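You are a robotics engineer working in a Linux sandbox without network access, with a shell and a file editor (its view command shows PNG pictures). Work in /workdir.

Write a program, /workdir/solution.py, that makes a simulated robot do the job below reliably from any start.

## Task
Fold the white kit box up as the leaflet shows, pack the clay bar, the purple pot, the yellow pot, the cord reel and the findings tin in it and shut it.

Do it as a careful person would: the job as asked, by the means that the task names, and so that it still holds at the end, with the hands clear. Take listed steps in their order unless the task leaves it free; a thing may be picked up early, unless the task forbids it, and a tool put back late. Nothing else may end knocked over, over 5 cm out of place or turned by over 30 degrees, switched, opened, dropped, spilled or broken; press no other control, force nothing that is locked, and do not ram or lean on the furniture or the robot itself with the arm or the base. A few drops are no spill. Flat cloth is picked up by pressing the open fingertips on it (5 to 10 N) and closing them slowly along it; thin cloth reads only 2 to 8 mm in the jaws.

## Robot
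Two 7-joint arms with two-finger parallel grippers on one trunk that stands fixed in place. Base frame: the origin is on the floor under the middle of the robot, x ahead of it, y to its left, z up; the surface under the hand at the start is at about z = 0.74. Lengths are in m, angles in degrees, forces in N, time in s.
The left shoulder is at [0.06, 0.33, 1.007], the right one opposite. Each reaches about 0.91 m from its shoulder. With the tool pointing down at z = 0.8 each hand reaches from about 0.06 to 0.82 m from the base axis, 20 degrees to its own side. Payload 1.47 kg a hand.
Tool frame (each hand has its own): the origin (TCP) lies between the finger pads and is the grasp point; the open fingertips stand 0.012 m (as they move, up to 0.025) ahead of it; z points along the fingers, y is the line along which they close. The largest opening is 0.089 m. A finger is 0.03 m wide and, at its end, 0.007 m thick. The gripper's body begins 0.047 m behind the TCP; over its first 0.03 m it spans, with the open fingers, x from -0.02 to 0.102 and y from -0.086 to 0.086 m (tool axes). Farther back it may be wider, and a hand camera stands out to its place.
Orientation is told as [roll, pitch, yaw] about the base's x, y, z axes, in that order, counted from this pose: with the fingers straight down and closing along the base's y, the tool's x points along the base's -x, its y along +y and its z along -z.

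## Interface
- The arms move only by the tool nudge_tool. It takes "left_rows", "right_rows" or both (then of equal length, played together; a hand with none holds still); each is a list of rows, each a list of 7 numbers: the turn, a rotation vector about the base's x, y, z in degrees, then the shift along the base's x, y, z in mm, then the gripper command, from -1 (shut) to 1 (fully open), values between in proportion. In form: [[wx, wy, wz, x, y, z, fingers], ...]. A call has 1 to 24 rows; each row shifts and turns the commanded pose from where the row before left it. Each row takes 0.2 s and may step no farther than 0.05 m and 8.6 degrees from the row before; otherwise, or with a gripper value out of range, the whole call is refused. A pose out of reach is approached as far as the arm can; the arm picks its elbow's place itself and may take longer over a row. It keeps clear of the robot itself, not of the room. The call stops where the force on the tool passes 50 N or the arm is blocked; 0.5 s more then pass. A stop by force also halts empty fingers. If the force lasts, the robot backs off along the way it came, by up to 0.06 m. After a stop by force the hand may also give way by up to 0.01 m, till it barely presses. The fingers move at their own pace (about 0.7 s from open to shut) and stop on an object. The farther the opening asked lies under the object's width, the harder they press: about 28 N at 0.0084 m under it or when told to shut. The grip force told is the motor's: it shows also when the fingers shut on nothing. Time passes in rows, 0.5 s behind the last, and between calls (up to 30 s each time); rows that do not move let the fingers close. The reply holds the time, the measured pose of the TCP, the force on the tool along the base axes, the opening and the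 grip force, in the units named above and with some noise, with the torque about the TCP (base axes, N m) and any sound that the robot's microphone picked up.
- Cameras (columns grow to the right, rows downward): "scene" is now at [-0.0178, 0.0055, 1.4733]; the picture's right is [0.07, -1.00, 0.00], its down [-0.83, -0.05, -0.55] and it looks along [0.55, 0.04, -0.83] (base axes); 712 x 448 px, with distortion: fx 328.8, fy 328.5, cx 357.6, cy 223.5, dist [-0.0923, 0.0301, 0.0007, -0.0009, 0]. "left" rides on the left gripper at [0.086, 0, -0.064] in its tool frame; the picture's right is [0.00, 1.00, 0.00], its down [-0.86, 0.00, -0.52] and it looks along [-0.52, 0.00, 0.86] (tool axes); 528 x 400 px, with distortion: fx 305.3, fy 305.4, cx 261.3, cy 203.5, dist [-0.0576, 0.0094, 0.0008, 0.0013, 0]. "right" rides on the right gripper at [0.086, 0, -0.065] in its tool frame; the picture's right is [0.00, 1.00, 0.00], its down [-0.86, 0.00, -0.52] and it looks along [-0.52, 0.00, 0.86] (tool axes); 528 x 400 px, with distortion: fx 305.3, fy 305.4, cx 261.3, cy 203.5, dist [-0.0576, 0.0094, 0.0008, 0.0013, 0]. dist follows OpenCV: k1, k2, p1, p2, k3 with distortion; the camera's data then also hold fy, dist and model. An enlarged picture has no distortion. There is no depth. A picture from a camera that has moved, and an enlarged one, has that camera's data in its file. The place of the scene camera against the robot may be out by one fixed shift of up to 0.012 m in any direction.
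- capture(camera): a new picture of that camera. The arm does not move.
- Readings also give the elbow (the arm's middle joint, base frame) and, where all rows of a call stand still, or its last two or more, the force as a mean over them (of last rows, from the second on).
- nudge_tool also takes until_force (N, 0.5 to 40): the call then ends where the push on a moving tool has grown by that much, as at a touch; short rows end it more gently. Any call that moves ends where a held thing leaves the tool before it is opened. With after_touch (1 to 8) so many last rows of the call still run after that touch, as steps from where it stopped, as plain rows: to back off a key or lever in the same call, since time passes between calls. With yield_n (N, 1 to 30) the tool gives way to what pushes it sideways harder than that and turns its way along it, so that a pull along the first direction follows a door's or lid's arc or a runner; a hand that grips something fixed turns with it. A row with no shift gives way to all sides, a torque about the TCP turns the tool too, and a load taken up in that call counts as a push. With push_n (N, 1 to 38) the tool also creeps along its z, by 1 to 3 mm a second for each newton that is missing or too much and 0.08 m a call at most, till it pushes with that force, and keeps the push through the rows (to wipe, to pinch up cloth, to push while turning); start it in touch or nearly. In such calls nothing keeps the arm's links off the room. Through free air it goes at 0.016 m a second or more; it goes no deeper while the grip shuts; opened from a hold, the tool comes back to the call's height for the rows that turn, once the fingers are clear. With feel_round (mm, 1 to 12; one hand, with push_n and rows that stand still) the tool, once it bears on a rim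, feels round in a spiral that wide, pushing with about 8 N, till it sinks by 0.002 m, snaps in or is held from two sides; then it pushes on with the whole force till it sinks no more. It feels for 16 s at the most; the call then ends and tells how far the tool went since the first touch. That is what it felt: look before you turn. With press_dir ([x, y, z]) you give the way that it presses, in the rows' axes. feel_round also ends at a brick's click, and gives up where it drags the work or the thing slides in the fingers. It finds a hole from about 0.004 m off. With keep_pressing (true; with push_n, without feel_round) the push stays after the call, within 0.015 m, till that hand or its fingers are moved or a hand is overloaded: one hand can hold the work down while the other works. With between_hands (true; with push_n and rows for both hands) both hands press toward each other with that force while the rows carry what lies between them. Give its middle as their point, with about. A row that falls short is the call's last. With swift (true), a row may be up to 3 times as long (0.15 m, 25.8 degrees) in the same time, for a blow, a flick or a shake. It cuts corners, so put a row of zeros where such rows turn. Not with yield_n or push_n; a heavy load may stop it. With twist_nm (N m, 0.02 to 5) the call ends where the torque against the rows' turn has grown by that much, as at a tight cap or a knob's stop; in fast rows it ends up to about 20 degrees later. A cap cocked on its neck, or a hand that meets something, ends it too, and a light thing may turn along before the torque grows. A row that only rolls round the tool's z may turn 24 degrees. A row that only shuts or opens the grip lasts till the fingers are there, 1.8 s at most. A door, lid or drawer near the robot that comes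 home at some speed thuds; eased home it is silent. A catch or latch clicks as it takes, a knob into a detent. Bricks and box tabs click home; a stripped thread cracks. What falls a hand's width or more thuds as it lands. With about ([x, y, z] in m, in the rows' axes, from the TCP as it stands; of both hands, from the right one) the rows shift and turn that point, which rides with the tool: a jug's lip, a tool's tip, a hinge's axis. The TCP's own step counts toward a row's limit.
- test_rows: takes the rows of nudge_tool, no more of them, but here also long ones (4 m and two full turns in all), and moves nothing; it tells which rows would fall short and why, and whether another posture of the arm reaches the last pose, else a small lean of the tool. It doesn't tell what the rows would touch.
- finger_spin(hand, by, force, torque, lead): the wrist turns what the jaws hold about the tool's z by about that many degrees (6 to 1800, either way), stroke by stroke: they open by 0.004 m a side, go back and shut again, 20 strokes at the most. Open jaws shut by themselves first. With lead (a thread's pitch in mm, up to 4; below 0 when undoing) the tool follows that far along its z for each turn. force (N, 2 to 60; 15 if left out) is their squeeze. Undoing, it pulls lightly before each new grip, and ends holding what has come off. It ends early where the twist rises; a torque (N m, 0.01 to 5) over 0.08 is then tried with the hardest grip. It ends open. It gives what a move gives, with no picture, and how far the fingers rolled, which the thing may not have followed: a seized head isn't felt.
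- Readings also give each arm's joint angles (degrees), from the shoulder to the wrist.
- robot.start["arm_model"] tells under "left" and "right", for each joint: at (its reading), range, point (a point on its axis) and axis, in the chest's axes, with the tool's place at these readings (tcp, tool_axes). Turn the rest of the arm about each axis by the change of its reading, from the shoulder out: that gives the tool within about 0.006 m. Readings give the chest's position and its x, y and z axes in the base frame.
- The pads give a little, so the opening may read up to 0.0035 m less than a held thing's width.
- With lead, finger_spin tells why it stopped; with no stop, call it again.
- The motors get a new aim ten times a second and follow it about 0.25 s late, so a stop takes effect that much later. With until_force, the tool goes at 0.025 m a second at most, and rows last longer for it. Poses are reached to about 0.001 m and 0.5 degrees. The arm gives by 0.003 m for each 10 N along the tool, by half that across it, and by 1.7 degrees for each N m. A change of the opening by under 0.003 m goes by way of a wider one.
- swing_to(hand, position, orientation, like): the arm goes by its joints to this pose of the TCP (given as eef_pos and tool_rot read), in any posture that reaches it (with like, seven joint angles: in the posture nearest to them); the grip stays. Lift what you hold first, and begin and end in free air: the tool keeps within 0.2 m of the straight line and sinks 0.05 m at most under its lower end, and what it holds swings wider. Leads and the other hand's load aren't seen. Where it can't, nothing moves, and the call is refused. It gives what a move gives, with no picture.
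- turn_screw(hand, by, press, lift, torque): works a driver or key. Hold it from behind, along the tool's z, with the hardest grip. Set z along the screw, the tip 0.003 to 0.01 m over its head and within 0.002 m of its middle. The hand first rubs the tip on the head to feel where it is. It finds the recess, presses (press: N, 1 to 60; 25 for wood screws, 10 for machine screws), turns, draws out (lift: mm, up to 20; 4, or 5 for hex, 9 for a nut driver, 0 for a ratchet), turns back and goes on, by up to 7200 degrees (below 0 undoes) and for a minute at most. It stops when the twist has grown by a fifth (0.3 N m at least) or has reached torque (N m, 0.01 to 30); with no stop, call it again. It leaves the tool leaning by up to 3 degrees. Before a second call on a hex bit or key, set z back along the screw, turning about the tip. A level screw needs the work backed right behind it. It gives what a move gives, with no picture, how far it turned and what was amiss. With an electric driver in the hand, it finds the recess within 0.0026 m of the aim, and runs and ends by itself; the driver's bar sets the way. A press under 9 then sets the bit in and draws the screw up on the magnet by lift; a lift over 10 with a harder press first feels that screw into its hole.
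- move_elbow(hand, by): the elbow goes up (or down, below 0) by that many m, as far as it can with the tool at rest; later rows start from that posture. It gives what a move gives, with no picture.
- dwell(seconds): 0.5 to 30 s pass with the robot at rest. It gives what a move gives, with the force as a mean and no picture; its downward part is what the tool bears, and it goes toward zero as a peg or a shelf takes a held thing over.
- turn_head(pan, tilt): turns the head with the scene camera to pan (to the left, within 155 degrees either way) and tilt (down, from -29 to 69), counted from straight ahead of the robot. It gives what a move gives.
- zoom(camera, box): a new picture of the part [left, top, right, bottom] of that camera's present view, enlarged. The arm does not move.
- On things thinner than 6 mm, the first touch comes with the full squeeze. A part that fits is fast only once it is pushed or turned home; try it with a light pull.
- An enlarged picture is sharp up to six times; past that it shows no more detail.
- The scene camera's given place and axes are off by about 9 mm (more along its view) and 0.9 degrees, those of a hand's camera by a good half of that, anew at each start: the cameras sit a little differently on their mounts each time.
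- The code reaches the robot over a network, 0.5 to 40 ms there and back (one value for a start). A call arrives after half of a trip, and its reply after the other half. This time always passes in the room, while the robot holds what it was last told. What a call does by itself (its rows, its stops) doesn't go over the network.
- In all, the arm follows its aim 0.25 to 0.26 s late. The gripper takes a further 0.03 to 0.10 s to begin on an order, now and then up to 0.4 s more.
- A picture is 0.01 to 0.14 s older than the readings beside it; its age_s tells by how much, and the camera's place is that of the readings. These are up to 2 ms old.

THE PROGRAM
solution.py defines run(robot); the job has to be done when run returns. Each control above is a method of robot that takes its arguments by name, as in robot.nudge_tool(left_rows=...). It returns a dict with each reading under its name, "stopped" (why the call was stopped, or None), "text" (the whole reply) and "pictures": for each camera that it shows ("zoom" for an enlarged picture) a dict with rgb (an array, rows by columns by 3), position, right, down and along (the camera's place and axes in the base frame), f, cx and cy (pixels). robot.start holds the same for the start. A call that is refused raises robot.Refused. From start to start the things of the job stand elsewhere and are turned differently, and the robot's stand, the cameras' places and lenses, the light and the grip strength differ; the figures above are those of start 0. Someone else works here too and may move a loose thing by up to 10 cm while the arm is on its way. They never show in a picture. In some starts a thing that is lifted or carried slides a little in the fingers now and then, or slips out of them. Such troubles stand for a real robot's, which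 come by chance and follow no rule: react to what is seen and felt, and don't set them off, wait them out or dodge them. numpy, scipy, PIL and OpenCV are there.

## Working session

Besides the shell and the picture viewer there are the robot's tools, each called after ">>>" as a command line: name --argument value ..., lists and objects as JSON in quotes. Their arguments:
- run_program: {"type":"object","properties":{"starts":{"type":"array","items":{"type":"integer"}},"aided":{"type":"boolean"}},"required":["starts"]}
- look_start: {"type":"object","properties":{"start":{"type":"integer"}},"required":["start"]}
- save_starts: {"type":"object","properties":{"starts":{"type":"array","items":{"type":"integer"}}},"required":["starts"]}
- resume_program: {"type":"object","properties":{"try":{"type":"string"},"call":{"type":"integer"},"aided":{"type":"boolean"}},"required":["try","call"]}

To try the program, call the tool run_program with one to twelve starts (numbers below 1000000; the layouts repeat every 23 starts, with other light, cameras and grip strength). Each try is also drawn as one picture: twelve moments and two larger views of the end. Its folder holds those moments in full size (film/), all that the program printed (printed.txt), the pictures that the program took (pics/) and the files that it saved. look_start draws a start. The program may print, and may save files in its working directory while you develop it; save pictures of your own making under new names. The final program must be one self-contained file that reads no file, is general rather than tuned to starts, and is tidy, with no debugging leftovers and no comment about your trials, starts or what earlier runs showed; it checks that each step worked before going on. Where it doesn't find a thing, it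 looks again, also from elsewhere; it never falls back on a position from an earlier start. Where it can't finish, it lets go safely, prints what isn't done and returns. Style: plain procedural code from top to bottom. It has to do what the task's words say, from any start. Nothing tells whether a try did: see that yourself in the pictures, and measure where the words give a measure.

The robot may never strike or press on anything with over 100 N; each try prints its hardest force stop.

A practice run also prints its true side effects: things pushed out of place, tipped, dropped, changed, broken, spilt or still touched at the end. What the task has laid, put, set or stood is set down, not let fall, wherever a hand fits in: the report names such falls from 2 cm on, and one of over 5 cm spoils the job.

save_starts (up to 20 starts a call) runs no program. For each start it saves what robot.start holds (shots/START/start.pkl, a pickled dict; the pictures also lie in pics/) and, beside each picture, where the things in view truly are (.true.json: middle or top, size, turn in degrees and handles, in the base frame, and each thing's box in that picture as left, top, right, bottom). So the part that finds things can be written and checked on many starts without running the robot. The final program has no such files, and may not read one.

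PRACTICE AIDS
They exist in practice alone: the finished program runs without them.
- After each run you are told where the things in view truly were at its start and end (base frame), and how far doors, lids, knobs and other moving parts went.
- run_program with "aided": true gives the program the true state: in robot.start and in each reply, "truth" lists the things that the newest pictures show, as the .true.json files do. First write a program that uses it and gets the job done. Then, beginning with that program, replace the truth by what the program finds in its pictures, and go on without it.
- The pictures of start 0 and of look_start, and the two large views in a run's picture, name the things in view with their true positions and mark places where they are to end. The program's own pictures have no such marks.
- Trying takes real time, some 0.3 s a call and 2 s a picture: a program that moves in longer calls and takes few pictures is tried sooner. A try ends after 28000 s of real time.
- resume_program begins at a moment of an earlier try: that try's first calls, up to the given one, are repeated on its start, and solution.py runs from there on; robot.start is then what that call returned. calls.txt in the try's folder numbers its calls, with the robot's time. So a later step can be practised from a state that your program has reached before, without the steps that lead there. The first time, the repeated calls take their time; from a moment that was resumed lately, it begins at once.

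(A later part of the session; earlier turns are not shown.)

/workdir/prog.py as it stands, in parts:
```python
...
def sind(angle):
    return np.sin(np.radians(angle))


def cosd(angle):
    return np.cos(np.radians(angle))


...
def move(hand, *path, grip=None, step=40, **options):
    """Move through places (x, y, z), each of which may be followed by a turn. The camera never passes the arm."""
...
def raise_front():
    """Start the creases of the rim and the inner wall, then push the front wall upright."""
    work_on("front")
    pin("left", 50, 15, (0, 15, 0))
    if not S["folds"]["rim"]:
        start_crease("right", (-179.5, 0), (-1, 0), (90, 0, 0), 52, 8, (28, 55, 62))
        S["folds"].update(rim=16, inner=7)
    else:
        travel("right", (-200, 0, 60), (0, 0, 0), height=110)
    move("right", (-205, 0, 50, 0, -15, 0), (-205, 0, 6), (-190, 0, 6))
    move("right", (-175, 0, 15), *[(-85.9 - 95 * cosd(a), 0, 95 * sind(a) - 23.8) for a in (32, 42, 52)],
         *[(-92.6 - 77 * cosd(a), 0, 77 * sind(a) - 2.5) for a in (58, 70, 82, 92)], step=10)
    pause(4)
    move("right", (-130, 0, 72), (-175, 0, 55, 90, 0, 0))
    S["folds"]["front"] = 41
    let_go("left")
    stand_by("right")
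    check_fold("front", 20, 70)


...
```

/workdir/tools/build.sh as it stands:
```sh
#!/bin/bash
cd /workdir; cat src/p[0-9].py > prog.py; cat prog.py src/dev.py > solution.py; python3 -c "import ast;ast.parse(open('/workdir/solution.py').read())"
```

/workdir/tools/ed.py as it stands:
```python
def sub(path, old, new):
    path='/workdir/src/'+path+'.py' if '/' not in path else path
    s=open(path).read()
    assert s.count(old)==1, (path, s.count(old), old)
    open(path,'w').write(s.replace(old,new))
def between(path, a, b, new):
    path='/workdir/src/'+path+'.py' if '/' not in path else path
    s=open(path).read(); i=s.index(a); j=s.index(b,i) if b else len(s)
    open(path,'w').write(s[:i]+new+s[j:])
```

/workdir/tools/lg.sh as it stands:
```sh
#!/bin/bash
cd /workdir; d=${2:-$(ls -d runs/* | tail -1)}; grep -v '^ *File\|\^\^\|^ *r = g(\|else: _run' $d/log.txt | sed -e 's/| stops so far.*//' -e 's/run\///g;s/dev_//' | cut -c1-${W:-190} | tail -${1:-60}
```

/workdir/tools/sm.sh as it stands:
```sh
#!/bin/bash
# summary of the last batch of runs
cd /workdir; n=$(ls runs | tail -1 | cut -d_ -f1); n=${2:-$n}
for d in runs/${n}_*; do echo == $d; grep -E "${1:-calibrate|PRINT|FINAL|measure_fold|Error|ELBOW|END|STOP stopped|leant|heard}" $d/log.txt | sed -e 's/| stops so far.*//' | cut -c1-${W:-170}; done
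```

```bash
cd /workdir; W=200 tools/sm.sh 'ELBOW|PRINT|END|lid_gap|best_pose|plan_draw|leant|FINAL|STOP stopped' 086 | grep -v '^[0-9]* \[.*ELBOW-3[45]'; W=220 tools/lg.sh 3000 runs/086_start36 | grep -v '^ spot\|^ see_thing\|search_box' | grep -B16 -A22 'PRINT Trouble in raise_front'
```

```text
== runs/086_start114
12 [32] park/cross_to/move: R[-67.4 -292.7 338.8] f[0.4 -0.5 -0.3] ELBOW-390 J[-22.4, 18.1, -9.4] 
 best_pose [540.7 -293. 9.4] -> [480.7 -233. 45.4] stuck []
122 [247] fold_ears/travel/move: (l[2 8 24]) R[-121.4 -133.8 9.9] f[-0.3 -0.1 0.6] off[-1 0 0 0] ELBOW-361 J[-8.5, 23.1, -6.9] 
176 [362] <genexpr>/lift_edge/move: (l[2 4 23]) R[-195.4 0.2 60.6] f[-0. -0.6 -0.2] IW5 WT14 ELBOW-360 J[11.0, -19.8, -23.3] 
180 [378] attempt/raise_front/move: (l[2 6 25]) R[-174.5 -1.2 55.6] f[-0.6 0.4 0.6] IW7 WT17 FW42 ELBOW-363 J[17.3, -15.4, -26.1] 
183 [384] stand_by/travel/move: R[-175.2 -2.1 108.9] f[-0.6 -0.2 0. ] ELBOW-371 J[16.0, -24.7, -23.7] 
 best_pose [480.3 -251.4 40.6] -> [410.3 -231.4 20.6] stuck []
324 [684] pack/pick_up/move: R[-19.5 -277.4 38.9] f[-0.4 0. 0.5] w44 ELBOW-364 J[-16.9, 10.8, -3.0] 
325 [687] pack/pick_up/shift: R[-17.4 -277. 8.3] f[0.1 -0.3 0.3] w44 ELBOW-368 J[-15.9, 15.8, -4.4] 
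326 [688] pack/pick_up/shift: R[-17.4 -277.1 7.2] f[-0.7 -0.2 0. ] w28 ELBOW-368 J[-15.8, 15.8, -4.4] 
327 [689] pack/pick_up/shift: R[-18.1 -277.7 27.6] f[0.8 0.1 0.2] w28 ELBOW-366 J[-16.4, 12.6, -3.6] 
341 [727] pick_up/cross_to/move: R[58. -308.7 54.6] f[-0.6 0.4 0.1] w55 ELBOW-384 J[-19.4, 25.0, 0.2] 
344 [729] pack/pick_up/move: R[56.5 -307.6 38.4] f[-0.5 -0.2 0.7] w55 ELBOW-388 J[-19.2, 26.0, 0.0] 
345 [731] pack/pick_up/shift: R[55.2 -306.7 7.7] f[-0.3 0.5 0.2] w55 ELBOW-393 J[-19.3, 29.4, 0.1] 
346 [732] pack/pick_up/shift: R[55.2 -306.8 5.6] f[-0.3 -1.5 1.3] w39 ELBOW-393 J[-19.3, 29.4, 0.1] 
347 [733] pack/pick_up/shift: R[54.9 -306.7 25.5] f[0.2 0.2 -0.2] w39 ELBOW-390 J[-19.4, 27.0, 0.2] 
361 [771] pick_up/cross_to/move: R[219.8 -352.5 54.1] f[-0.4 -0.5 0.6] w55 ELBOW-393 J[-12.5, 57.2, -2.6] 
364 [773] pack/pick_up/move: R[218.6 -350.6 38. ] f[0.4 1. -0.8] w55 ELBOW-390 J[-12.5, 58.3, -2.6] 
365 [776] pack/pick_up/shift: R[218.4 -349.8 7.8] f[0.6 0.8 0.2] w55 ELBOW-394 J[-12.5, 60.5, -2.5] 
366 [777] pack/pick_up/shift: R[218.4 -349.7 5.6] f[-0. -0.3 0.1] w38 ELBOW-394 J[-12.5, 60.5, -2.5] 
367 [778] pack/pick_up/shift: R[217.7 -350.5 25.9] f[-0.4 -0.5 -0.1] w38 ELBOW-390 J[-12.5, 58.8, -2.6] 
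385 [820] pack/pick_up/move: R[-99.3 -262.9 36.8] f[0. 1. -0.7] w56 ELBOW-365 J[-21.2, 4.4, -6.8] 
386 [823] pack/pick_up/shift: R[-99.1 -262.5 8. ] f[1. -0.5 -0.3] w56 ELBOW-370 J[-21.2, 9.3, -6.5] 
387 [824] pack/pick_up/shift: R[-99.1 -262.5 5.4] f[-0.4 0.8 0.4] w40 ELBOW-370 J[-21.2, 9.3, -6.5] 
388 [825] pack/pick_up/shift: R[-99.1 -262.5 25.7] f[-0.3 -0.3 -0.7] w40 ELBOW-367 J[-20.9, 5.8, -7.0] 
 lid_gap 0
PRINT The box is folded, packed and shut.
END real 1768 elbow -393.5
FINAL LS90 RF90 LF90 IW93 LB89 WT87 FW89 RS90 RB89 BW88 RW90 LID95 LW95 FL85
== runs/086_start28
 best_pose [508.1 28.4 25.9] -> [508.1 28.4 25.9] stuck []
 best_pose [519.7 22.4 23.4] -> [399.7 2.4 7.4] stuck []
 lid_gap 0
PRINT The box is folded, packed and shut.
END real 1665 elbow -356.59999999999997
FINAL LS90 FW89 LF90 WT87 RF90 BW88 IW92 LB90 RS90 RB90 LW92 LID95 RW91 FL85
== runs/086_start29
 best_pose [458.6 36.1 -11.1] -> [458.6 36.1 0.9] stuck []
 best_pose [469.1 33. -0.8] -> [399.1 33. 3.2] stuck []
 lid_gap 0
PRINT The box is folded, packed and shut.
END real 1650 elbow -326.5
FINAL LS90 LF90 FW89 LB90 WT87 BW88 IW92 RS90 RF90 RB90 RW90 LID95 LW95 FL85
== runs/086_start33
 best_pose [499. 39.3 25.1] -> [499. 39.3 25.1] stuck []
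 best_pose [507.5 33. 22.3] -> [397.5 13. 6.3] stuck []
 lid_gap 0
PRINT The box is folded, packed and shut.
END real 1612 elbow -329.90000000000003
FINAL LF90 LS90 FW89 WT87 IW92 LB90 RF90 BW88 RS90 LW94 RB90 LID95 RW91 FL85
== runs/086_start36
 best_pose [518.2 43. 36.3] -> [508.2 53. 20.3] stuck []
168 [329] attempt/raise_front/move: R[-194.4 -1.2 4. ] f[-0.6 0.1 1.3] off[1 0 0 0] STOP stopped in row 15 (right hand): the force on the tool passed its limit at 50 N (the readings are from after the
PRINT Trouble in raise_front: stopped in row 15 (right hand): the force on the tool passed its limit at 50 N (the readings are from after the stop); the commanded pose is now the measured one
 best_pose [522.8 45.2 18.3] -> [402.8 35.2 2.3] stuck []
PRINT Trouble in pack: the cord reel has moved
 lid_gap 0
PRINT The box is folded, packed and shut.
END real 1767 elbow -330.90000000000003
FINAL LS90 LF90 LB90 FW89 BW88 WT87 IW92 RS90 RF90 LW92 RB90 LID95 RW91 FL85
>> raise_front at call 153
154 [305] hold_down/travel/move: L[53.1 16.5 11.9] f[0.5 0.1 -1.6] 
155 [307] hold_down/touch_down/shift: L[54. 15.9 7.1] f[-0. -0.4 0.9] STOP touch
156 [308] pin/hold_down/shift: L[54. 15.7 6.8] f[-0. 0.9 3.2] 
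157 [310] pin/hold_down/shift: L[55.7 14.2 6.3] f[-5.9 6. 24. ] off[2 -3 0 0] 
 fit_box 0.96 err[-0.5 0.3 0.4]
159 [314] lift_edge/travel/move: (l[-6 5 24]) R[-189. -0.1 7.7] f[1.3 0.5 -0.2] off[1 -1 0 0] 
160 [317] <genexpr>/lift_edge/shift: (l[-6 4 25]) R[-189.2 0.3 0.2] f[-0.1 0.4 -0.3] STOP touch
161 [318] <genexpr>/lift_edge/shift: (l[-4 5 25]) R[-188.8 0.4 0.1] f[-3. -1. 4.3] 
162 [320] <genexpr>/lift_edge/shift: (l[-4 4 24]) R[-183.7 0.9 0.1] f[-8.4 -1.4 7.9] off[2 -2 0 0] 
163 [320] <genexpr>/lift_edge/shift: (l[-3 4 24]) R[-183.4 0.9 0.2] f[-5.3 1.4 2.2] 
164 [322] start_crease/<genexpr>/lift_edge: (l[-1 4 24]) R[-177.9 -1.1 21.4] f[-8.1 -0.4 0.9] IW6 WT7 FW6 off[4 -3 0 0] 
165 [323] start_crease/<genexpr>/lift_edge: (l[1 2 25]) R[-160.1 -0.9 41.9] f[-7.8 -0.8 4.1] IW22 WT29 FW1 off[6 -3 0 0] 
166 [324] start_crease/<genexpr>/lift_edge: (l[1 2 24]) R[-152.8 -0.5 46. ] f[-6.1 -1.6 4. ] WT40 
167 [325] <genexpr>/lift_edge/move: (l[0 2 26]) R[-195.5 1.8 62.7] f[0.3 -0. -0.1] IW5 WT14 
168 [329] attempt/raise_front/move: R[-194.4 -1.2 4. ] f[-0.6 0.1 1.3] off[1 0 0 0] STOP stopped in row 15 (right hand): the force on the tool passed its limit at 50 N (the readings are from after the stop); the commande
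PRINT Trouble in raise_front: stopped in row 15 (right hand): the force on the tool passed its limit at 50 N (the readings are from after the stop); the commanded pose is now the measured one
169 [330] back_off/lift_clear/shift: R[-192.3 -0.9 24.4] f[-0.6 -0.4 -0.5] 
170 [336] back_off/lift_clear/shift: R[-194. -0.2 148.9] f[0.3 -0. 0.7] 
171 [337] back_off/lift_clear/shift: L[53.9 15.6 25.1] f[-0.8 0.3 0. ] 
172 [342] back_off/lift_clear/shift: L[55.1 16.6 150.9] f[0.4 0.1 0.7] 
173 [346] park/cross_to/move: R[-103. -337.2 339.7] f[-1. 0.3 -0.1] 
174 [350] park/cross_to/move: L[108.7 225.8 340.7] f[-0.5 0.8 0.7] 
 fit_box 0.99 err[-0.3 1.1 0.5]
176 [353] hold_down/travel/move: L[51.4 16.6 13.8] f[0.6 -0.6 -0.1] 
177 [355] hold_down/touch_down/shift: L[50.2 15.4 7. ] f[0.7 0.2 0.4] STOP touch
178 [356] pin/hold_down/shift: L[51.4 14.5 6.8] f[-1.6 0.8 5.8] 
179 [358] pin/hold_down/shift: L[52.7 12.9 6. ] f[-7. 5.4 24.8] off[2 -3 0 0] 
 fit_box 0.95 err[-1. 0.9 0.5]
181 [362] raise_front/travel/move: (l[-6 5 25]) R[-199.5 0.6 60.6] f[0.3 -0.2 -0.2] off[2 -2 0 0] 
182 [364] attempt/raise_front/move: (l[-5 3 24]) R[-189.8 -0.8 5.2] f[-0.2 0.6 -0.2] 
183 [368] attempt/raise_front/move: (l[-4 3 25]) R[-91.8 0.3 74.9] f[-2.1 -0.9 1.4] IW14 WT30 FW72 
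184 [373] attempt/raise_front/pause: L[53.1 13.5 6.1] f[-4. 3. 24.7] R[-91.7 0.3 74.8] f[-1. 0.5 2.8] off[3 -2 0 0] 
185 [377] attempt/raise_front/move: (l[-4 3 24]) R[-173.2 0.6 54.2] f[-0. 0.5 -0.3] IW8 WT16 FW39 
186 [378] raise_front/let_go/shift: L[51. 17.8 64.8] f[-0.2 -0.3 -0.7] 
187 [381] stand_by/travel/move: L[53.4 205.3 170.8] f[-0.2 -0.2 -0.7] 
188 [385] stand_by/travel/move: R[-55.2 -207.9 169.7] f[-0.2 -0.2 -0.4] 
 fit_box 0.99 err[-0.2 0. 0.6]
 measure_fold front 40 fit0.17 true None
```

```bash
cd /workdir; cat > /tmp/e3.py <<'EOF'
exec(open('tools/ed.py').read())
sub('p5', '''    move("right", (-205, 0, 50, 0, -15, 0), (-205, 0, 6), (-190, 0, 6))
    move("right", (-175, 0, 15), *[(-85.9 - 95 * cosd(a), 0, 95 * sind(a) - 23.8) for a in (32, 42, 52)],
''', '''    move("right", (-205, 0, 50, 0, -15, 0), (-205, 0, 18))
    move("right", (-205, 0, 7), (-190, 0, 7), (-175, 0, 15),
         *[(-85.9 - 95 * cosd(a), 0, 95 * sind(a) - 23.8) for a in (32, 42, 52)],
''')
EOF
python3 /tmp/e3.py && tools/build.sh; awk 'length>120' prog.py
```

```text
(no output)
```

>>> run_program --starts '[37,38,39,42,53]' --aided true

```text
start 37: the simulator could not run this start; take another

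start 38: the program ran to its end; ended at 963 s after 453 calls; force stops 0; side effects: none; picture: runs/087_start38/film.png
truly, at the start (base frame, m): white kit box middle [0.562, 0.052, 0.741], turned -115.0 degrees; clay bar middle [0.339, -0.195, 0.751], turned 133.0 degrees; white kit box inside top [0.563, 0.051, 0.743], turned -115.0 degrees; purple pot middle [0.763, -0.214, 0.752], turned -83.0 degrees; yellow pot middle [0.567, -0.193, 0.752], turned -172.0 degrees; cord reel middle [0.882, -0.186, 0.752], turned -144.0 degrees; findings tin middle [0.434, -0.198, 0.75], turned 130.0 degrees; white kit box front wall middle [0.47, 0.095, 0.741], turned to -0.0 degrees (shut 90.0, open 0.0); white kit box wall top middle [0.445, 0.107, 0.741], turned to -0.0 degrees (shut 90.0, open 0.0); white kit box inner wall middle [0.42, 0.119, 0.741], turned to 0.0 degrees (shut 90.0, open 0.0); leaflet middle [0.583, -0.355, 0.873], turned -179.0 degrees; white kit box right front ear middle [0.421, -0.007, 0.741], turned to -0.0 degrees (shut 90.0, open 0.0); white kit box left front ear middle [0.518, 0.199, 0.741], turned to -0.0 degrees (shut 90.0, open 0.0); white kit box right side middle [0.513, -0.051, 0.741], turned to 0.0 degrees (shut 90.0, open 0.0); white kit box left side middle [0.61, 0.155, 0.741], turned to 0.0 degrees (shut 90.0, open 0.0); white kit box back wall middle [0.653, 0.009, 0.741], turned to -0.0 degrees (shut 90.0, open 0.0)
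truly, at the end (base frame, m): white kit box middle [0.418, 0.042, 0.741], turned -87.0 degrees; clay bar middle [0.467, 0.048, 0.754], turned 93.0 degrees; white kit box inside top [0.419, 0.042, 0.743], turned -87.0 degrees; findings tin middle [0.384, 0.002, 0.753], turned 56.0 degrees; white kit box left side middle [0.413, 0.131, 0.766], turned to 89.7 degrees (shut 90.0, open 0.0); white kit box left lid wing middle [0.418, 0.125, 0.768], turned to 93.6 degrees (shut 90.0, open 0.0); white kit box right side middle [0.423, -0.047, 0.766], turned to 89.7 degrees (shut 90.0, open 0.0); white kit box right lid wing middle [0.427, -0.042, 0.768], turned to 90.6 degrees (shut 90.0, open 0.0); leaflet middle [0.583, -0.355, 0.873], turned -179.0 degrees; white kit box right back ear middle [0.495, -0.016, 0.766], turned to 89.5 degrees (shut 90.0, open 0.0); white kit box left front ear middle [0.341, 0.097, 0.766], turned to 89.6 degrees (shut 90.0, open 0.0); white kit box left back ear middle [0.488, 0.107, 0.766], turned to 89.4 degrees (shut 90.0, open 0.0); white kit box right front ear middle [0.348, -0.022, 0.766], turned to 89.6 degrees (shut 90.0, open 0.0); white kit box lid middle [0.425, 0.042, 0.787], turned to 95.0 degrees (shut 90.0, open 0.0); white kit box wall top middle [0.344, 0.037, 0.791], turned to 87.1 degrees (shut 90.0, open 0.0); white kit box inner wall middle [0.348, 0.038, 0.767], turned to 92.1 degrees (shut 90.0, open 0.0)
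truly, parts that move: white kit box front wall turns from 90 (shut) to 0 (open) degrees: -0 at the start, -0.1 to 90.7 on the way, 89.4 at the end; white kit box wall top turns from 90 (shut) to 0 (open) degrees: -0 at the start, -0 to 89.2 on the way, 87.1 at the end; white kit box inner wall turns from 90 (shut) to 0 (open) degrees: 0 at the start, 0 to 110.5 on the way, 92.1 at the end; white kit box right front ear turns from 90 (shut) to 0 (open) degrees: -0 at the start, -0 to 157.6 on the way, 89.6 at the end; white kit box left front ear turns from 90 (shut) to 0 (open) degrees: -0 at the start, -0 to 164.8 on the way, 89.6 at the end; white kit box right side turns from 90 (shut) to 0 (open) degrees: 0 at the start, 0 to 122.7 on the way, 89.7 at the end; white kit box left side turns from 90 (shut) to 0 (open) degrees: 0 at the start, 0 to 125.3 on the way, 89.7 at the end; white kit box back wall turns from 90 (shut) to 0 (open) degrees: -0 at the start, -0.2 to 90.5 on the way, 87.6 at the end
The box is folded, packed and shut.

start 39: the program ran to its end; ended at 904 s after 419 calls; force stops 0; side effects: none; picture: runs/087_start39/film.png
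truly, at the start (base frame, m): white kit box middle [0.551, 0.012, 0.741], turned -81.0 degrees; clay bar middle [0.637, -0.185, 0.751], turned 64.0 degrees; white kit box inside top [0.553, 0.012, 0.743], turned -81.0 degrees; purple pot middle [0.809, -0.104, 0.752], turned 52.0 degrees; yellow pot middle [0.788, -0.189, 0.752], turned 98.0 degrees; cord reel middle [0.533, -0.2, 0.752], turned 19.0 degrees; findings tin middle [0.42, -0.195, 0.75], turned 80.0 degrees; leaflet middle [0.614, -0.358, 0.873], turned 179.0 degrees; white kit box left front ear middle [0.432, 0.108, 0.741], turned to -0.0 degrees (shut 90.0, open 0.0); white kit box left side middle [0.534, 0.124, 0.741], turned to 0.0 degrees (shut 90.0, open 0.0); white kit box front wall middle [0.451, -0.004, 0.741], turned to -0.0 degrees (shut 90.0, open 0.0); white kit box wall top middle [0.424, -0.009, 0.741], turned to -0.0 degrees (shut 90.0, open 0.0); white kit box inner wall middle [0.397, -0.013, 0.741], turned to 0.0 degrees (shut 90.0, open 0.0); white kit box left back ear middle [0.633, 0.139, 0.741], turned to 0.0 degrees (shut 90.0, open 0.0); white kit box back wall middle [0.651, 0.027, 0.741], turned to -0.0 degrees (shut 90.0, open 0.0); white kit box right front ear middle [0.468, -0.117, 0.741], turned to -0.0 degrees (shut 90.0, open 0.0)
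truly, at the end (base frame, m): white kit box middle [0.419, -0.018, 0.741], turned -80.0 degrees; leaflet middle [0.614, -0.358, 0.873], turned 179.0 degrees; white kit box left side middle [0.403, 0.069, 0.766], turned to 89.7 degrees (shut 90.0, open 0.0); white kit box left lid wing middle [0.409, 0.065, 0.768], turned to 92.6 degrees (shut 90.0, open 0.0); white kit box left back ear middle [0.48, 0.056, 0.766], turned to 89.5 degrees (shut 90.0, open 0.0); white kit box right side middle [0.435, -0.106, 0.766], turned to 89.7 degrees (shut 90.0, open 0.0); white kit box right lid wing middle [0.439, -0.1, 0.768], turned to 91.5 degrees (shut 90.0, open 0.0); white kit box left front ear middle [0.336, 0.027, 0.766], turned to 89.6 degrees (shut 90.0, open 0.0); white kit box lid middle [0.426, -0.017, 0.787], turned to 95.0 degrees (shut 90.0, open 0.0); white kit box right back ear middle [0.503, -0.066, 0.766], turned to 89.5 degrees (shut 90.0, open 0.0); white kit box back wall middle [0.496, -0.004, 0.766], turned to 87.6 degrees (shut 90.0, open 0.0); white kit box wall top middle [0.347, -0.032, 0.791], turned to 87.2 degrees (shut 90.0, open 0.0); white kit box lid flap middle [0.355, -0.03, 0.764], turned to 84.7 degrees (shut 90.0, open 0.0); white kit box inner wall middle [0.351, -0.031, 0.767], turned to 92.0 degrees (shut 90.0, open 0.0); white kit box front wall middle [0.344, -0.032, 0.766], turned to 89.4 degrees (shut 90.0, open 0.0)
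truly, parts that move: white kit box left front ear turns from 90 (shut) to 0 (open) degrees: -0 at the start, -0 to 162.4 on the way, 89.6 at the end; white kit box left side turns from 90 (shut) to 0 (open) degrees: 0 at the start, 0 to 127.6 on the way, 89.7 at the end; white kit box front wall turns from 90 (shut) to 0 (open) degrees: -0 at the start, -0.1 to 90.6 on the way, 89.4 at the end; white kit box wall top turns from 90 (shut) to 0 (open) degrees: -0 at the start, -0 to 89.4 on the way, 87.2 at the end; white kit box inner wall turns from 90 (shut) to 0 (open) degrees: 0 at the start, 0 to 110.8 on the way, 92 at the end; white kit box left back ear turns from 90 (shut) to 0 (open) degrees: 0 at the start, 0 to 161.4 on the way, 89.5 at the end; white kit box back wall turns from 90 (shut) to 0 (open) degrees: -0 at the start, -0.1 to 90.5 on the way, 87.6 at the end; white kit box right front ear turns from 90 (shut) to 0 (open) degrees: -0 at the start, -0 to 165.7 on the way, 89.6 at the end
The box is folded, packed and shut.

start 42: the program ran to its end; ended at 1005 s after 484 calls; force stops 0; side effects: none; picture: runs/087_start42/film.png
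truly, at the start (base frame, m): white kit box middle [0.568, 0.067, 0.741], turned -102.0 degrees; clay bar middle [0.734, -0.202, 0.751], turned -162.0 degrees; white kit box inside top [0.57, 0.067, 0.743], turned -102.0 degrees; purple pot middle [0.881, -0.238, 0.752], turned 87.0 degrees; yellow pot middle [0.831, -0.108, 0.752], turned -5.0 degrees; cord reel middle [0.609, -0.184, 0.752], turned -114.0 degrees; findings tin middle [0.542, -0.147, 0.75], turned -175.0 degrees; white kit box inner wall middle [0.415, 0.1, 0.741], turned to 0.0 degrees (shut 90.0, open 0.0); white kit box wall top middle [0.442, 0.095, 0.741], turned to -0.0 degrees (shut 90.0, open 0.0); white kit box front wall middle [0.469, 0.089, 0.741], turned to -0.0 degrees (shut 90.0, open 0.0); white kit box left front ear middle [0.492, 0.2, 0.741], turned to -0.0 degrees (shut 90.0, open 0.0); white kit box left side middle [0.592, 0.178, 0.741], turned to 0.0 degrees (shut 90.0, open 0.0); white kit box right front ear middle [0.444, -0.022, 0.741], turned to -0.0 degrees (shut 90.0, open 0.0); white kit box right side middle [0.544, -0.044, 0.741], turned to 0.0 degrees (shut 90.0, open 0.0); white kit box left back ear middle [0.691, 0.156, 0.741], turned to 0.0 degrees (shut 90.0, open 0.0); white kit box back wall middle [0.667, 0.045, 0.741], turned to -0.0 degrees (shut 90.0, open 0.0)
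truly, at the end (base frame, m): white kit box middle [0.411, 0.046, 0.741], turned -86.0 degrees; white kit box inside top [0.412, 0.046, 0.743], turned -86.0 degrees; white kit box left side middle [0.404, 0.135, 0.766], turned to 89.7 degrees (shut 90.0, open 0.0); white kit box left lid wing middle [0.41, 0.13, 0.768], turned to 92.3 degrees (shut 90.0, open 0.0); white kit box right side middle [0.417, -0.043, 0.766], turned to 89.7 degrees (shut 90.0, open 0.0); white kit box right lid wing middle [0.421, -0.038, 0.768], turned to 90.8 degrees (shut 90.0, open 0.0); white kit box left front ear middle [0.333, 0.101, 0.766], turned to 89.6 degrees (shut 90.0, open 0.0); white kit box right back ear middle [0.488, -0.01, 0.766], turned to 89.5 degrees (shut 90.0, open 0.0); white kit box left back ear middle [0.48, 0.113, 0.766], turned to 89.5 degrees (shut 90.0, open 0.0); leaflet middle [0.61, -0.358, 0.873], turned -180.0 degrees; white kit box lid middle [0.418, 0.047, 0.787], turned to 95.0 degrees (shut 90.0, open 0.0); white kit box wall top middle [0.337, 0.041, 0.791], turned to 86.8 degrees (shut 90.0, open 0.0); white kit box right front ear middle [0.341, -0.019, 0.766], turned to 89.6 degrees (shut 90.0, open 0.0); white kit box inner wall middle [0.341, 0.041, 0.767], turned to 92.3 degrees (shut 90.0, open 0.0); white kit box lid flap middle [0.346, 0.042, 0.764], turned to 84.7 degrees (shut 90.0, open 0.0); white kit box front wall middle [0.334, 0.041, 0.766], turned to 89.4 degrees (shut 90.0, open 0.0)
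truly, parts that move: white kit box inner wall turns from 90 (shut) to 0 (open) degrees: 0 at the start, 0 to 110.4 on the way, 92.3 at the end; white kit box wall top turns from 90 (shut) to 0 (open) degrees: -0 at the start, -0 to 89.2 on the way, 86.8 at the end; white kit box front wall turns from 90 (shut) to 0 (open) degrees: -0 at the start, -0 to 90.7 on the way, 89.4 at the end; white kit box left front ear turns from 90 (shut) to 0 (open) degrees: -0 at the start, -0 to 162.1 on the way, 89.6 at the end; white kit box left side turns from 90 (shut) to 0 (open) degrees: 0 at the start, 0 to 124.1 on the way, 89.7 at the end; white kit box right front ear turns from 90 (shut) to 0 (open) degrees: -0 at the start, -0 to 160.6 on the way, 89.6 at the end; white kit box right side turns from 90 (shut) to 0 (open) degrees: 0 at the start, 0 to 124.2 on the way, 89.7 at the end; white kit box left back ear turns from 90 (shut) to 0 (open) degrees: 0 at the start, 0 to 160.4 on the way, 89.5 at the end
Trouble in pack: stopped in row 14 (right hand): the arm was blocked (forearm on something outside); the commanded pose is now the measured one
The box is folded, packed and shut.

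start 53: the program ran to its end; ended at 1017 s after 473 calls; force stops 0; side effects: none; picture: runs/087_start53/film.png
truly, at the start (base frame, m): white kit box middle [0.479, 0.027, 0.741], turned -80.0 degrees; clay bar middle [0.555, -0.164, 0.751], turned 59.0 degrees; white kit box inside top [0.481, 0.028, 0.743], turned -80.0 degrees; purple pot middle [0.856, -0.303, 0.752], turned -173.0 degrees; yellow pot middle [0.828, -0.188, 0.752], turned -142.0 degrees; cord reel middle [0.73, -0.075, 0.752], turned 83.0 degrees; findings tin middle [0.318, -0.145, 0.75], turned 167.0 degrees; white kit box left side middle [0.458, 0.139, 0.741], turned to 0.0 degrees (shut 90.0, open 0.0); white kit box left front ear middle [0.357, 0.12, 0.741], turned to 0.0 degrees (shut 90.0, open 0.0); white kit box left back ear middle [0.557, 0.157, 0.741], turned to 0.0 degrees (shut 90.0, open 0.0); leaflet middle [0.573, -0.344, 0.873], turned 179.0 degrees; white kit box front wall middle [0.379, 0.009, 0.741], turned to -0.0 degrees (shut 90.0, open 0.0); white kit box wall top middle [0.352, 0.004, 0.741], turned to -0.0 degrees (shut 90.0, open 0.0); white kit box back wall middle [0.578, 0.046, 0.741], turned to -0.0 degrees (shut 90.0, open 0.0); white kit box inner wall middle [0.325, -0.001, 0.741], turned to -0.0 degrees (shut 90.0, open 0.0); white kit box right front ear middle [0.399, -0.103, 0.741], turned to -0.0 degrees (shut 90.0, open 0.0)
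truly, at the end (base frame, m): white kit box middle [0.407, 0.043, 0.741], turned -86.0 degrees; clay bar middle [0.459, 0.043, 0.754], turned 94.0 degrees; white kit box inside top [0.409, 0.043, 0.743], turned -86.0 degrees; purple pot middle [0.416, 0.081, 0.755], turned -141.0 degrees; yellow pot middle [0.42, 0.008, 0.755], turned -159.0 degrees; findings tin middle [0.377, 0.006, 0.753], turned -121.0 degrees; leaflet middle [0.573, -0.344, 0.873], turned 179.0 degrees; white kit box left side middle [0.401, 0.132, 0.766], turned to 89.7 degrees (shut 90.0, open 0.0); white kit box left lid wing middle [0.406, 0.126, 0.768], turned to 96.1 degrees (shut 90.0, open 0.0); white kit box right side middle [0.413, -0.046, 0.766], turned to 89.7 degrees (shut 90.0, open 0.0); white kit box right lid wing middle [0.418, -0.041, 0.768], turned to 90.1 degrees (shut 90.0, open 0.0); white kit box left front ear middle [0.33, 0.098, 0.766], turned to 89.6 degrees (shut 90.0, open 0.0); white kit box left back ear middle [0.476, 0.11, 0.766], turned to 89.4 degrees (shut 90.0, open 0.0); white kit box right back ear middle [0.485, -0.013, 0.766], turned to 89.4 degrees (shut 90.0, open 0.0); white kit box lid middle [0.414, 0.044, 0.787], turned to 95.0 degrees (shut 90.0, open 0.0); white kit box wall top middle [0.334, 0.038, 0.791], turned to 87.2 degrees (shut 90.0, open 0.0)
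truly, parts that move: white kit box left side turns from 90 (shut) to 0 (open) degrees: 0 at the start, 0 to 123.7 on the way, 89.7 at the end; white kit box left front ear turns from 90 (shut) to 0 (open) degrees: 0 at the start, 0 to 162 on the way, 89.6 at the end; white kit box left back ear turns from 90 (shut) to 0 (open) degrees: 0 at the start, 0 to 160.7 on the way, 89.4 at the end; white kit box front wall turns from 90 (shut) to 0 (open) degrees: -0 at the start, -0.1 to 90.6 on the way, 89.4 at the end; white kit box wall top turns from 90 (shut) to 0 (open) degrees: -0 at the start, -0 to 89.4 on the way, 87.2 at the end; white kit box back wall turns from 90 (shut) to 0 (open) degrees: -0 at the start, -0.1 to 90.5 on the way, 87.6 at the end; white kit box inner wall turns from 90 (shut) to 0 (open) degrees: -0 at the start, -0 to 110.4 on the way, 92 at the end; white kit box right front ear turns from 90 (shut) to 0 (open) degrees: -0 at the start, -0 to 162.4 on the way, 89.6 at the end
The box is folded, packed and shut.
```

```bash
cd /workdir; ls runs | tail -6; W=200 tools/sm.sh 'ELBOW|PRINT|END|lid_gap|best_pose|plan_draw|leant|FINAL|STOP stopped' 087 | grep -v '^[0-9]* \[.*ELBOW-3[45]'
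```

```text
086_start33
086_start36
087_start38
087_start39
087_start42
087_start53
== runs/087_start38
 best_pose [564.6 54.2 -25.3] -> [564.6 54.2 2.7] stuck []
 best_pose [580.2 57.4 1. ] -> [400.2 47.4 1. ] stuck []
 lid_gap 0
PRINT The box is folded, packed and shut.
END real 1510 elbow -366.5
FINAL FW89 WT87 IW92 RF90 LF90 RS90 LS90 BW88 RB90 RW91 LB89 LID95 LW94 FL85
== runs/087_start39
 best_pose [555.6 11.7 9.1] -> [555.6 11.7 9.1] stuck []
 best_pose [565.1 7.2 7.6] -> [405.1 -12.8 7.6] stuck []
 lid_gap 0
PRINT The box is folded, packed and shut.
END real 1437 elbow -330.7
FINAL LF90 LS90 FW89 WT87 IW92 LB90 BW88 RF90 RS90 RB90 LID95 RW92 LW93 FL85
== runs/087_start42
 best_pose [570.5 68.7 -12.6] -> [560.5 68.7 3.4] stuck []
 best_pose [578.3 67.5 1.7] -> [398.3 47.5 1.7] stuck []
 plan_draw purple pot gap29 ('right', array([447. , -323.2, 30. , 66. , -38.4, 17.1]), array([-30., 52., 0.]))
391 [779] park/cross_to/move: R[105.1 -342.9 328. ] f[-0.5 0.4 -0.1] w48 ELBOW-372 J[101.2, -11.3, -88.5] STOP stopped in row 14 (right hand): the arm was blocked (forearm on something outside); the c
PRINT Trouble in pack: stopped in row 14 (right hand): the arm was blocked (forearm on something outside); the commanded pose is now the measured one
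392 [782] back_off/lift_clear/right_the_elbow: R[104.8 -343.1 328. ] f[-0.5 -1. -1.5] w48 | the right forearm leant on something, up to 11 N
 lid_gap 0
PRINT The box is folded, packed and shut.
END real 1603 elbow -372.2
FINAL IW92 WT87 FW89 LF90 LS90 RF90 RS90 LB90 BW88 RB90 LID95 LW92 RW91 FL85
== runs/087_start53
 best_pose [481.9 28.9 11.2] -> [481.9 28.9 15.2] stuck []
 best_pose [493. 26.3 13.4] -> [393. 46.3 1.4] stuck []
 plan_draw purple pot gap2 ('right', array([421.4, -382.8, 30. , 42. , -28.1, 31.2]), array([20. , 34.6, 0. ]))
 lid_gap 0
PRINT The box is folded, packed and shut.
END real 1694 elbow -358.59999999999997
FINAL LS90 LF90 LB89 FW89 WT87 BW88 IW92 RF90 RS90 RB89 LID95 RW90 LW96 FL85
```

```bash
cd /workdir; W=240 tools/lg.sh 3000 runs/087_start42 | grep -v '^ spot\|search_box\|fit_box' | grep -B32 -A40 'PRINT Trouble in pack'
```

```text
365 [724] set_down/cross_to/move: R[12.9 36.7 53.8] f[-0.4 -0.7 0.2] w39 
366 [728] pack/set_down/shift: R[13.1 36.7 16.3] f[0. 0.1 0.5] w39 STOP touch
367 [729] pack/set_down/shift: R[19. 36. 16.9] f[-0.3 -0.4 -0.1] w39 
368 [730] pack/set_down/shift: R[18.2 36.4 17.9] f[1. -0.2 0.4] w48 
369 [731] pack/set_down/shift: R[18.2 36.5 74.1] f[-0.5 -0.4 0.4] w48 
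370 [735] park/cross_to/move: R[109.7 -356.1 338.8] f[-0.7 -0.5 -0.6] w48 ELBOW-359 J[111.8, -8.0, -102.8] 
371 [738] set_down/park/right_the_elbow: R[109.2 -356. 338.5] f[0.2 1.1 -0.1] w48 
372 [739] park_both/park/right_the_elbow: L[159. 243.7 338.6] f[0.2 0.6 0.3] 
 see_thing clay bar err[0.6 -0. -2.2]
 see_thing purple pot err[0. 0.1 0. ]
>> pack yellow pot at call 373
374 [744] park_both/park/right_the_elbow: L[159.9 243.9 338.6] f[-1.4 -0.7 0. ] off[1 -1 0 0] 
 see_thing clay bar err[-0.1 0.2 -2.2]
 see_thing purple pot err[-0.7 0.3 0. ]
 see_thing yellow pot err[-2. -1.9 0. ]
 plan_grip yellow pot gap62 ('right', 12, 30, 39)
 plan_grip yellow pot gap62 ('right', 12, 30, 39)
377 [750] make_way/park/right_the_elbow: L[158.9 243.7 338.6] f[-0.3 1. -0.7] off[0 -1 0 0] 
378 [754] pick_up/cross_to/move: R[414.4 -188.5 60. ] f[-0.6 -0.2 -0.4] w55 
379 [755] pack/pick_up/pause: 
 see_thing yellow pot err[-1.2 -1.1 0. ]
381 [756] pack/pick_up/move: R[411.7 -188.8 45.8] f[1.5 -0.3 0.3] w55 
382 [758] pack/pick_up/shift: R[409.3 -189.2 14.1] f[0.5 0.2 0.3] w55 
383 [759] pack/pick_up/shift: R[410.7 -189. 12.5] f[0.9 0.1 -0.4] w39 
384 [760] pack/pick_up/shift: R[410.8 -188.8 32.8] f[1. 0.5 0. ] w39 
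385 [766] set_down/cross_to/move: R[33.5 -82.5 72.4] f[0.1 0.5 -0.6] w39 
386 [767] set_down/cross_to/move: R[10.8 -35.6 54. ] f[-0. -0.5 -0.3] w39 
387 [772] pack/set_down/shift: R[12.3 -35.9 15.6] f[0.2 -0.1 1.4] w39 STOP touch
388 [773] pack/set_down/shift: R[18.6 -35.9 15.6] f[0. -0.7 2. ] w39 
389 [774] pack/set_down/shift: R[18.1 -35.8 16.6] f[0.6 -0.2 0.9] w48 
390 [775] pack/set_down/shift: R[17.3 -34.9 75.3] f[-0.3 0. 0.2] w48 
391 [779] park/cross_to/move: R[105.1 -342.9 328. ] f[-0.5 0.4 -0.1] w48 ELBOW-372 J[101.2, -11.3, -88.5] STOP stopped in row 14 (right hand): the arm was blocked (forearm on something outside); the commanded pose is now the measured one | 
PRINT Trouble in pack: stopped in row 14 (right hand): the arm was blocked (forearm on something outside); the commanded pose is now the measured one
392 [782] back_off/lift_clear/right_the_elbow: R[104.8 -343.1 328. ] f[-0.5 -1. -1.5] w48 | the right forearm leant on something, up to 11 N
393 [783] park_both/park/right_the_elbow: R[104.7 -342.9 328.3] f[-0.2 0. 0.3] w48 
394 [784] park_both/park/right_the_elbow: L[158.9 243.6 338.6] f[0.1 0.6 -0.5] 
 measure_fold back 36 fit0.16 true None
396 [787] park_both/park/right_the_elbow: R[104.6 -342.9 328.2] f[0.2 0.3 0.1] w48 
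397 [788] park_both/park/right_the_elbow: L[158.8 243.6 338.6] f[-0.2 0. 0. ] 
 see_thing clay bar err[0.9 0.2 1. ]
 see_thing purple pot err[-0.5 0.3 0. ]
 see_thing yellow pot err[0.2 -0.4 0. ]
 plan_grip yellow pot gap8 ('right', 48, 0, 39)
 plan_grip yellow pot gap8 ('right', 48, 0, 39)
400 [800] make_way/park/right_the_elbow: L[158.8 243.6 338.6] f[0.5 0.4 -0.5] 
401 [804] pick_up/cross_to/move: R[16.5 -34.9 57.1] f[0.1 0.9 0.2] w55 
402 [805] pack/pick_up/pause: 
 see_thing yellow pot err[-0.6 -1.6 0. ]
404 [806] pack/pick_up/move: R[16.3 -37.6 40.4] f[0.2 0.2 -0.3] w55 
405 [808] pack/pick_up/shift: R[15.6 -36.4 10.3] f[0.9 -0.3 -0.1] w55 
406 [809] pack/pick_up/shift: R[16. -36.5 8. ] f[0.5 0.4 -0.4] w39 
407 [810] pack/pick_up/shift: R[16. -35.9 29.5] f[0.1 0.5 0.5] w39 
408 [814] set_down/cross_to/move: R[8. -37.1 46.8] f[0.5 -0.6 -0.6] w38 
409 [818] pack/set_down/shift: R[7.6 -36.4 8.1] f[-0.4 0.4 -0.6] w38 STOP touch
410 [819] pack/set_down/shift: R[13.4 -36.7 7.8] f[-0.7 -0.7 0.7] w38 
411 [820] pack/set_down/shift: R[13.3 -36.8 8.9] f[0.1 -0.6 0.9] w48 
412 [822] pack/set_down/shift: R[14.6 -36.1 76. ] f[-0.5 0.4 0.3] w48 
413 [825] park/cross_to/move: R[106.7 -354.7 337.9] f[-0.7 0.5 0.2] w48 
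414 [827] set_down/park/right_the_elbow: R[106.6 -354.3 337.9] f[-0.3 -0.1 -0.4] w48 
415 [828] park_both/park/right_the_elbow: R[106.6 -354.3 337.9] f[0.1 0.1 -0.7] w48 
416 [829] park_both/park/right_the_elbow: L[158.8 243.6 338.6] f[0. 0.1 -0.6] 
 see_thing clay bar err[0.9 0.2 1. ]
 see_thing purple pot err[-0.5 0.3 0. ]
 see_thing yellow pot err[0.5 0.3 0. ]
>> pack cord reel at call 417
418 [833] park_both/park/right_the_elbow: R[106.6 -354.3 337.9] f[0.5 -0.3 0.8] w48 
419 [834] park_both/park/right_the_elbow: L[158.7 243.6 338.6] f[1.2 -0. 0.3] 
 see_thing clay bar err[0.1 0.2 -2.2]
 see_thing purple pot err[-0.5 0.3 0. ]
 see_thing yellow pot err[0.5 0.3 0. ]
 see_thing cord reel err[-1.2 -1.3 0. ]
 plan_grip cord reel gap24 ('right', 0, 0, 40)
 plan_grip cord reel gap24 ('right', 0, 0, 40)
```

```bash
cd /workdir; cat tools/res.py; python3 tools/res.py runs/087_start42 373 "
globals()['JOINTS']=1
_play=play
def play2(rows, **o):
    h=next(iter(rows))
    if len(rows)==1 and h=='right' and len(rows[h])>5 and not o:
        for i in range(0,len(rows[h]),3): r=_play({h:rows[h][i:i+3]})
        return r
    return _play(rows,**o)
globals()['play']=play2
once(pack,'yellow pot')
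"; tail -20 solution.py | cut -c1-150
```

```text
# usage: res.py runs/NNN_startK call "code;code"  -> solution.py that resumes there
import sys,pickle,subprocess,textwrap
subprocess.run('/workdir/tools/build.sh')
D=pickle.load(open(sys.argv[1]+'/data.pkl','rb')); n=int(sys.argv[2])
st=D['marks'].get(n) or [v['state'] for v in D['views'] if v['n']<=n][-1]
if 'chart' in D['end']: st.setdefault('chart',D['end']['chart'])
print('marks',list(D['marks']))
open('/workdir/solution.py','a').write(f"\nRESUME={pickle.dumps(st)!r}\nRESUME_N={n}\ndef dev_run():\n"+textwrap.indent(sys.argv[3],'    ')+'\n')
marks [0, 4, 39, 50, 73, 92, 119, 142, 165, 188, 218, 239, 260, 280, 301, 318, 341, 373, 417, 440, 459]
    for v in D['views']:
        v['view']['rgb'] = cv2.imencode('.jpg', v['view']['rgb'][..., ::-1], [cv2.IMWRITE_JPEG_QUALITY, 98, cv2.IMWRITE_JPEG_SAMPLING_FACTOR, cv2.IMWR
        v['state'].pop('chart', None)
    pickle.dump({'views': D['views'], 'marks': D.get('marks', {}), 'end': state()}, open('data.pkl', 'wb'))

RESUME=b'\x80\x04\x95\xc0\x0e\x00\x00\x00\x00\x00\x00}\x94(\x8c\x05table\x94\x8c\x16numpy._core.multiarray\x94\x8c\x06scalar\x94\x93\x94\x8c\x05numpy\
RESUME_N=373
def dev_run():

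    globals()['JOINTS']=1
    _play=play
    def play2(rows, **o):
        h=next(iter(rows))
        if len(rows)==1 and h=='right' and len(rows[h])>5 and not o:
            for i in range(0,len(rows[h]),3): r=_play({h:rows[h][i:i+3]})
            return r
        return _play(rows,**o)
    globals()['play']=play2
    once(pack,'yellow pot')
```

>>> resume_program --try "087_start42" --call 373 --aided true

```text
start 42: the program ran to its end; ended at 786 s after 34 calls; force stops 0; side effects: none; picture: runs/088_start42/film.png
truly, at the start (base frame, m): white kit box middle [0.568, 0.067, 0.741], turned -102.0 degrees; clay bar middle [0.734, -0.202, 0.751], turned -162.0 degrees; white kit box inside top [0.57, 0.067, 0.743], turned -102.0 degrees; purple pot middle [0.881, -0.238, 0.752], turned 87.0 degrees; yellow pot middle [0.831, -0.108, 0.752], turned -5.0 degrees; cord reel middle [0.609, -0.184, 0.752], turned -114.0 degrees; findings tin middle [0.542, -0.147, 0.75], turned -175.0 degrees; white kit box inner wall middle [0.415, 0.1, 0.741], turned to 0.0 degrees (shut 90.0, open 0.0); white kit box wall top middle [0.442, 0.095, 0.741], turned to -0.0 degrees (shut 90.0, open 0.0); white kit box front wall middle [0.469, 0.089, 0.741], turned to -0.0 degrees (shut 90.0, open 0.0); white kit box left front ear middle [0.492, 0.2, 0.741], turned to -0.0 degrees (shut 90.0, open 0.0); white kit box left side middle [0.592, 0.178, 0.741], turned to 0.0 degrees (shut 90.0, open 0.0); white kit box right front ear middle [0.444, -0.022, 0.741], turned to -0.0 degrees (shut 90.0, open 0.0); white kit box right side middle [0.544, -0.044, 0.741], turned to 0.0 degrees (shut 90.0, open 0.0); white kit box left back ear middle [0.691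, 0.156, 0.741], turned to 0.0 degrees (shut 90.0, open 0.0); white kit box back wall middle [0.667, 0.045, 0.741], turned to -0.0 degrees (shut 90.0, open 0.0)
truly, at the end (base frame, m): white kit box middle [0.407, 0.044, 0.741], turned -86.0 degrees; clay bar middle [0.458, 0.049, 0.754], turned -85.0 degrees; white kit box inside top [0.409, 0.044, 0.743], turned -86.0 degrees; purple pot middle [0.418, 0.082, 0.755], turned 64.0 degrees; yellow pot middle [0.421, 0.009, 0.755], turned -18.0 degrees; cord reel middle [0.609, -0.184, 0.752], turned -114.0 degrees; findings tin middle [0.542, -0.147, 0.75], turned -175.0 degrees; leaflet middle [0.61, -0.358, 0.873], turned -180.0 degrees; white kit box left lid wing middle [0.569, 0.139, 0.826], turned to 92.9 degrees (shut 90.0, open 0.0); white kit box lid flap middle [0.636, 0.06, 0.868], turned to 72.8 degrees (shut 90.0, open 0.0); white kit box lid middle [0.583, 0.056, 0.809], turned to -0.5 degrees (shut 90.0, open 0.0); white kit box right lid wing middle [0.581, -0.028, 0.826], turned to 90.2 degrees (shut 90.0, open 0.0); white kit box left back ear middle [0.477, 0.111, 0.766], turned to 86.3 degrees (shut 90.0, open 0.0); white kit box left side middle [0.401, 0.133, 0.766], turned to 89.0 degrees (shut 90.0, open 0.0); white kit box back wall middle [0.504, 0.051, 0.755], turned to 34.5 degrees (shut 90.0, open 0.0); white kit box right side middle [0.414, -0.046, 0.766], turned to 89.1 degrees (shut 90.0, open 0.0)
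truly, parts that move: white kit box inner wall turns from 90 (shut) to 0 (open) degrees: 0 at the start, 0 to 110.5 on the way, 91.5 at the end; white kit box wall top turns from 90 (shut) to 0 (open) degrees: -0 at the start, -0 to 89.5 on the way, 87.7 at the end; white kit box front wall turns from 90 (shut) to 0 (open) degrees: -0 at the start, -0.1 to 90.7 on the way, 89.4 at the end; white kit box left front ear turns from 90 (shut) to 0 (open) degrees: -0 at the start, -0 to 163.4 on the way, 89.6 at the end; white kit box left side turns from 90 (shut) to 0 (open) degrees: 0 at the start, 0 to 123.8 on the way, 89 at the end; white kit box right front ear turns from 90 (shut) to 0 (open) degrees: -0 at the start, -0 to 160.8 on the way, 89.6 at the end; white kit box right side turns from 90 (shut) to 0 (open) degrees: 0 at the start, 0 to 125.9 on the way, 89.1 at the end; white kit box left back ear turns from 90 (shut) to 0 (open) degrees: 0 at the start, 0 to 161.9 on the way, 86.3 at the end
```

```bash
cd /workdir; W=170 tools/lg.sh 60 runs/088_start42 | grep -v '^ spot\|search_box\|fit_box\|see_thing' | sed -e 's/ f\[[^]]*\]//'
```

```text
374 [736] park_both/park/right_the_elbow: L[159.9 243.8 338.2] LW93 FL73 RW90 LB86 LS89 BW34 RS89 
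 plan_grip yellow pot gap62 ('right', 12, 30, 39)
 plan_grip yellow pot gap62 ('right', 12, 30, 39)
377 [742] make_way/park/right_the_elbow: L[155.6 246.8 338.2] 
378 [744] cross_to/move/play2: R[163.7 -323.6 293.4] w55 RB87 e-317 J[7.2, 11.5, -0.5] 
379 [746] cross_to/move/play2: R[241.7 -281.7 222.9] w55 e-298 J[9.4, 29.5, 1.2] 
380 [747] cross_to/move/play2: R[315.4 -236.9 154.7] w55 e-276 J[12.0, 47.9, 2.3] 
381 [749] cross_to/move/play2: R[389.2 -196.3 85.6] w55 e-264 J[13.5, 53.7, 2.9] 
382 [750] cross_to/move/play2: R[412.5 -181.6 61.2] w55 e-260 J[14.3, 57.7, 2.7] 
383 [751] pack/pick_up/pause: 
385 [753] pick_up/move/play2: R[415.6 -181.8 45.3] w55 e-257 J[14.4, 60.0, 2.5] 
386 [756] pick_up/shift/play2: R[417.2 -181.6 15.2] w55 e-257 J[14.5, 63.9, 2.4] 
387 [757] pick_up/shift/play2: R[418.6 -181.3 13.6] w39 e-257 J[14.5, 63.9, 2.3] 
388 [758] pick_up/shift/play2: R[419.5 -180.5 31.6] w39 e-256 J[14.5, 62.1, 2.4] 
389 [761] cross_to/move/play2: R[383.5 -174.3 44.2] w39 e-256 J[16.4, 52.6, 0.8] 
390 [762] cross_to/move/play2: R[325.2 -177.2 42.4] w39 e-250 J[20.1, 42.6, -2.5] 
391 [763] cross_to/move/play2: R[265.6 -184.5 47.2] w39 e-249 J[24.9, 33.2, -6.8] 
392 [764] cross_to/move/play2: R[205.2 -189.7 48.3] w39 e-242 J[33.1, 25.5, -13.8] 
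393 [765] cross_to/move/play2: R[149.4 -187.3 48.3] w39 RF90 e-236 J[50.0, 20.4, -27.8] 
394 [766] cross_to/move/play2: R[100.3 -165.2 61.2] w39 WT88 e-225 J[78.7, 16.8, -50.0] 
395 [768] cross_to/move/play2: R[58.4 -120.9 75.1] w39 IW92 FW89 e-212 J[109.6, 18.3, -71.7] 
396 [770] cross_to/move/play2: R[33.9 -82. 75.8] w39 e-196 J[119.1, 22.1, -73.9] 
397 [771] cross_to/move/play2: R[12.6 -37.9 74.7] w39 LF90 e-182 J[123.6, 26.4, -71.8] 
398 [771] cross_to/move/play2: R[11.7 -37.6 55.5] w39 e-169 J[118.2, 27.9, -65.7] 
399 [776] set_down/shift/play2: R[12. -36.6 16.7] w39 e-142 J[107.7, 32.1, -53.9] STOP touch
400 [777] set_down/shift/play2: R[17.9 -36.2 17.7] w39 e-145 J[106.4, 32.1, -53.4] 
401 [778] set_down/shift/play2: R[17.4 -36.3 18.6] w48 e-145 J[106.4, 32.1, -53.4] 
402 [779] set_down/shift/play2: R[18.2 -37.6 74.4] w48 e-177 J[120.8, 26.3, -69.8] 
403 [781] cross_to/move/play2: R[35.4 -88.7 120. ] w48 e-259 J[121.1, 8.7, -81.9] 
404 [782] cross_to/move/play2: R[58.1 -168.3 186.3] w48 e-290 J[105.5, 3.3, -79.7] 
405 [783] cross_to/move/play2: R[82.1 -247.2 252.6] w48 ELBOW-371 J[96.4, -11.6, -74.6] 
406 [784] cross_to/move/play2: R[104.6 -324.6 318.3] w48 ELBOW-377 J[98.3, -11.9, -83.7] | the right forearm leant on something, up to 25 N
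407 [786] cross_to/move/play2: R[112.2 -348.8 342.9] w48 ELBOW-362 J[105.9, -8.9, -94.9] STOP stopped in row 2 (right hand): the arm was blocked (forearm
TROUBLE stopped in row 2 (right hand): the arm was blocked (forearm on something outside); the commanded pose is now the measured one
END real 70 elbow -377.0
FINAL LW93 FL73 LID-0 RW90 LB86 LS89 BW34 RS89 RB87 RF90 WT88 IW92 FW89 LF90
```

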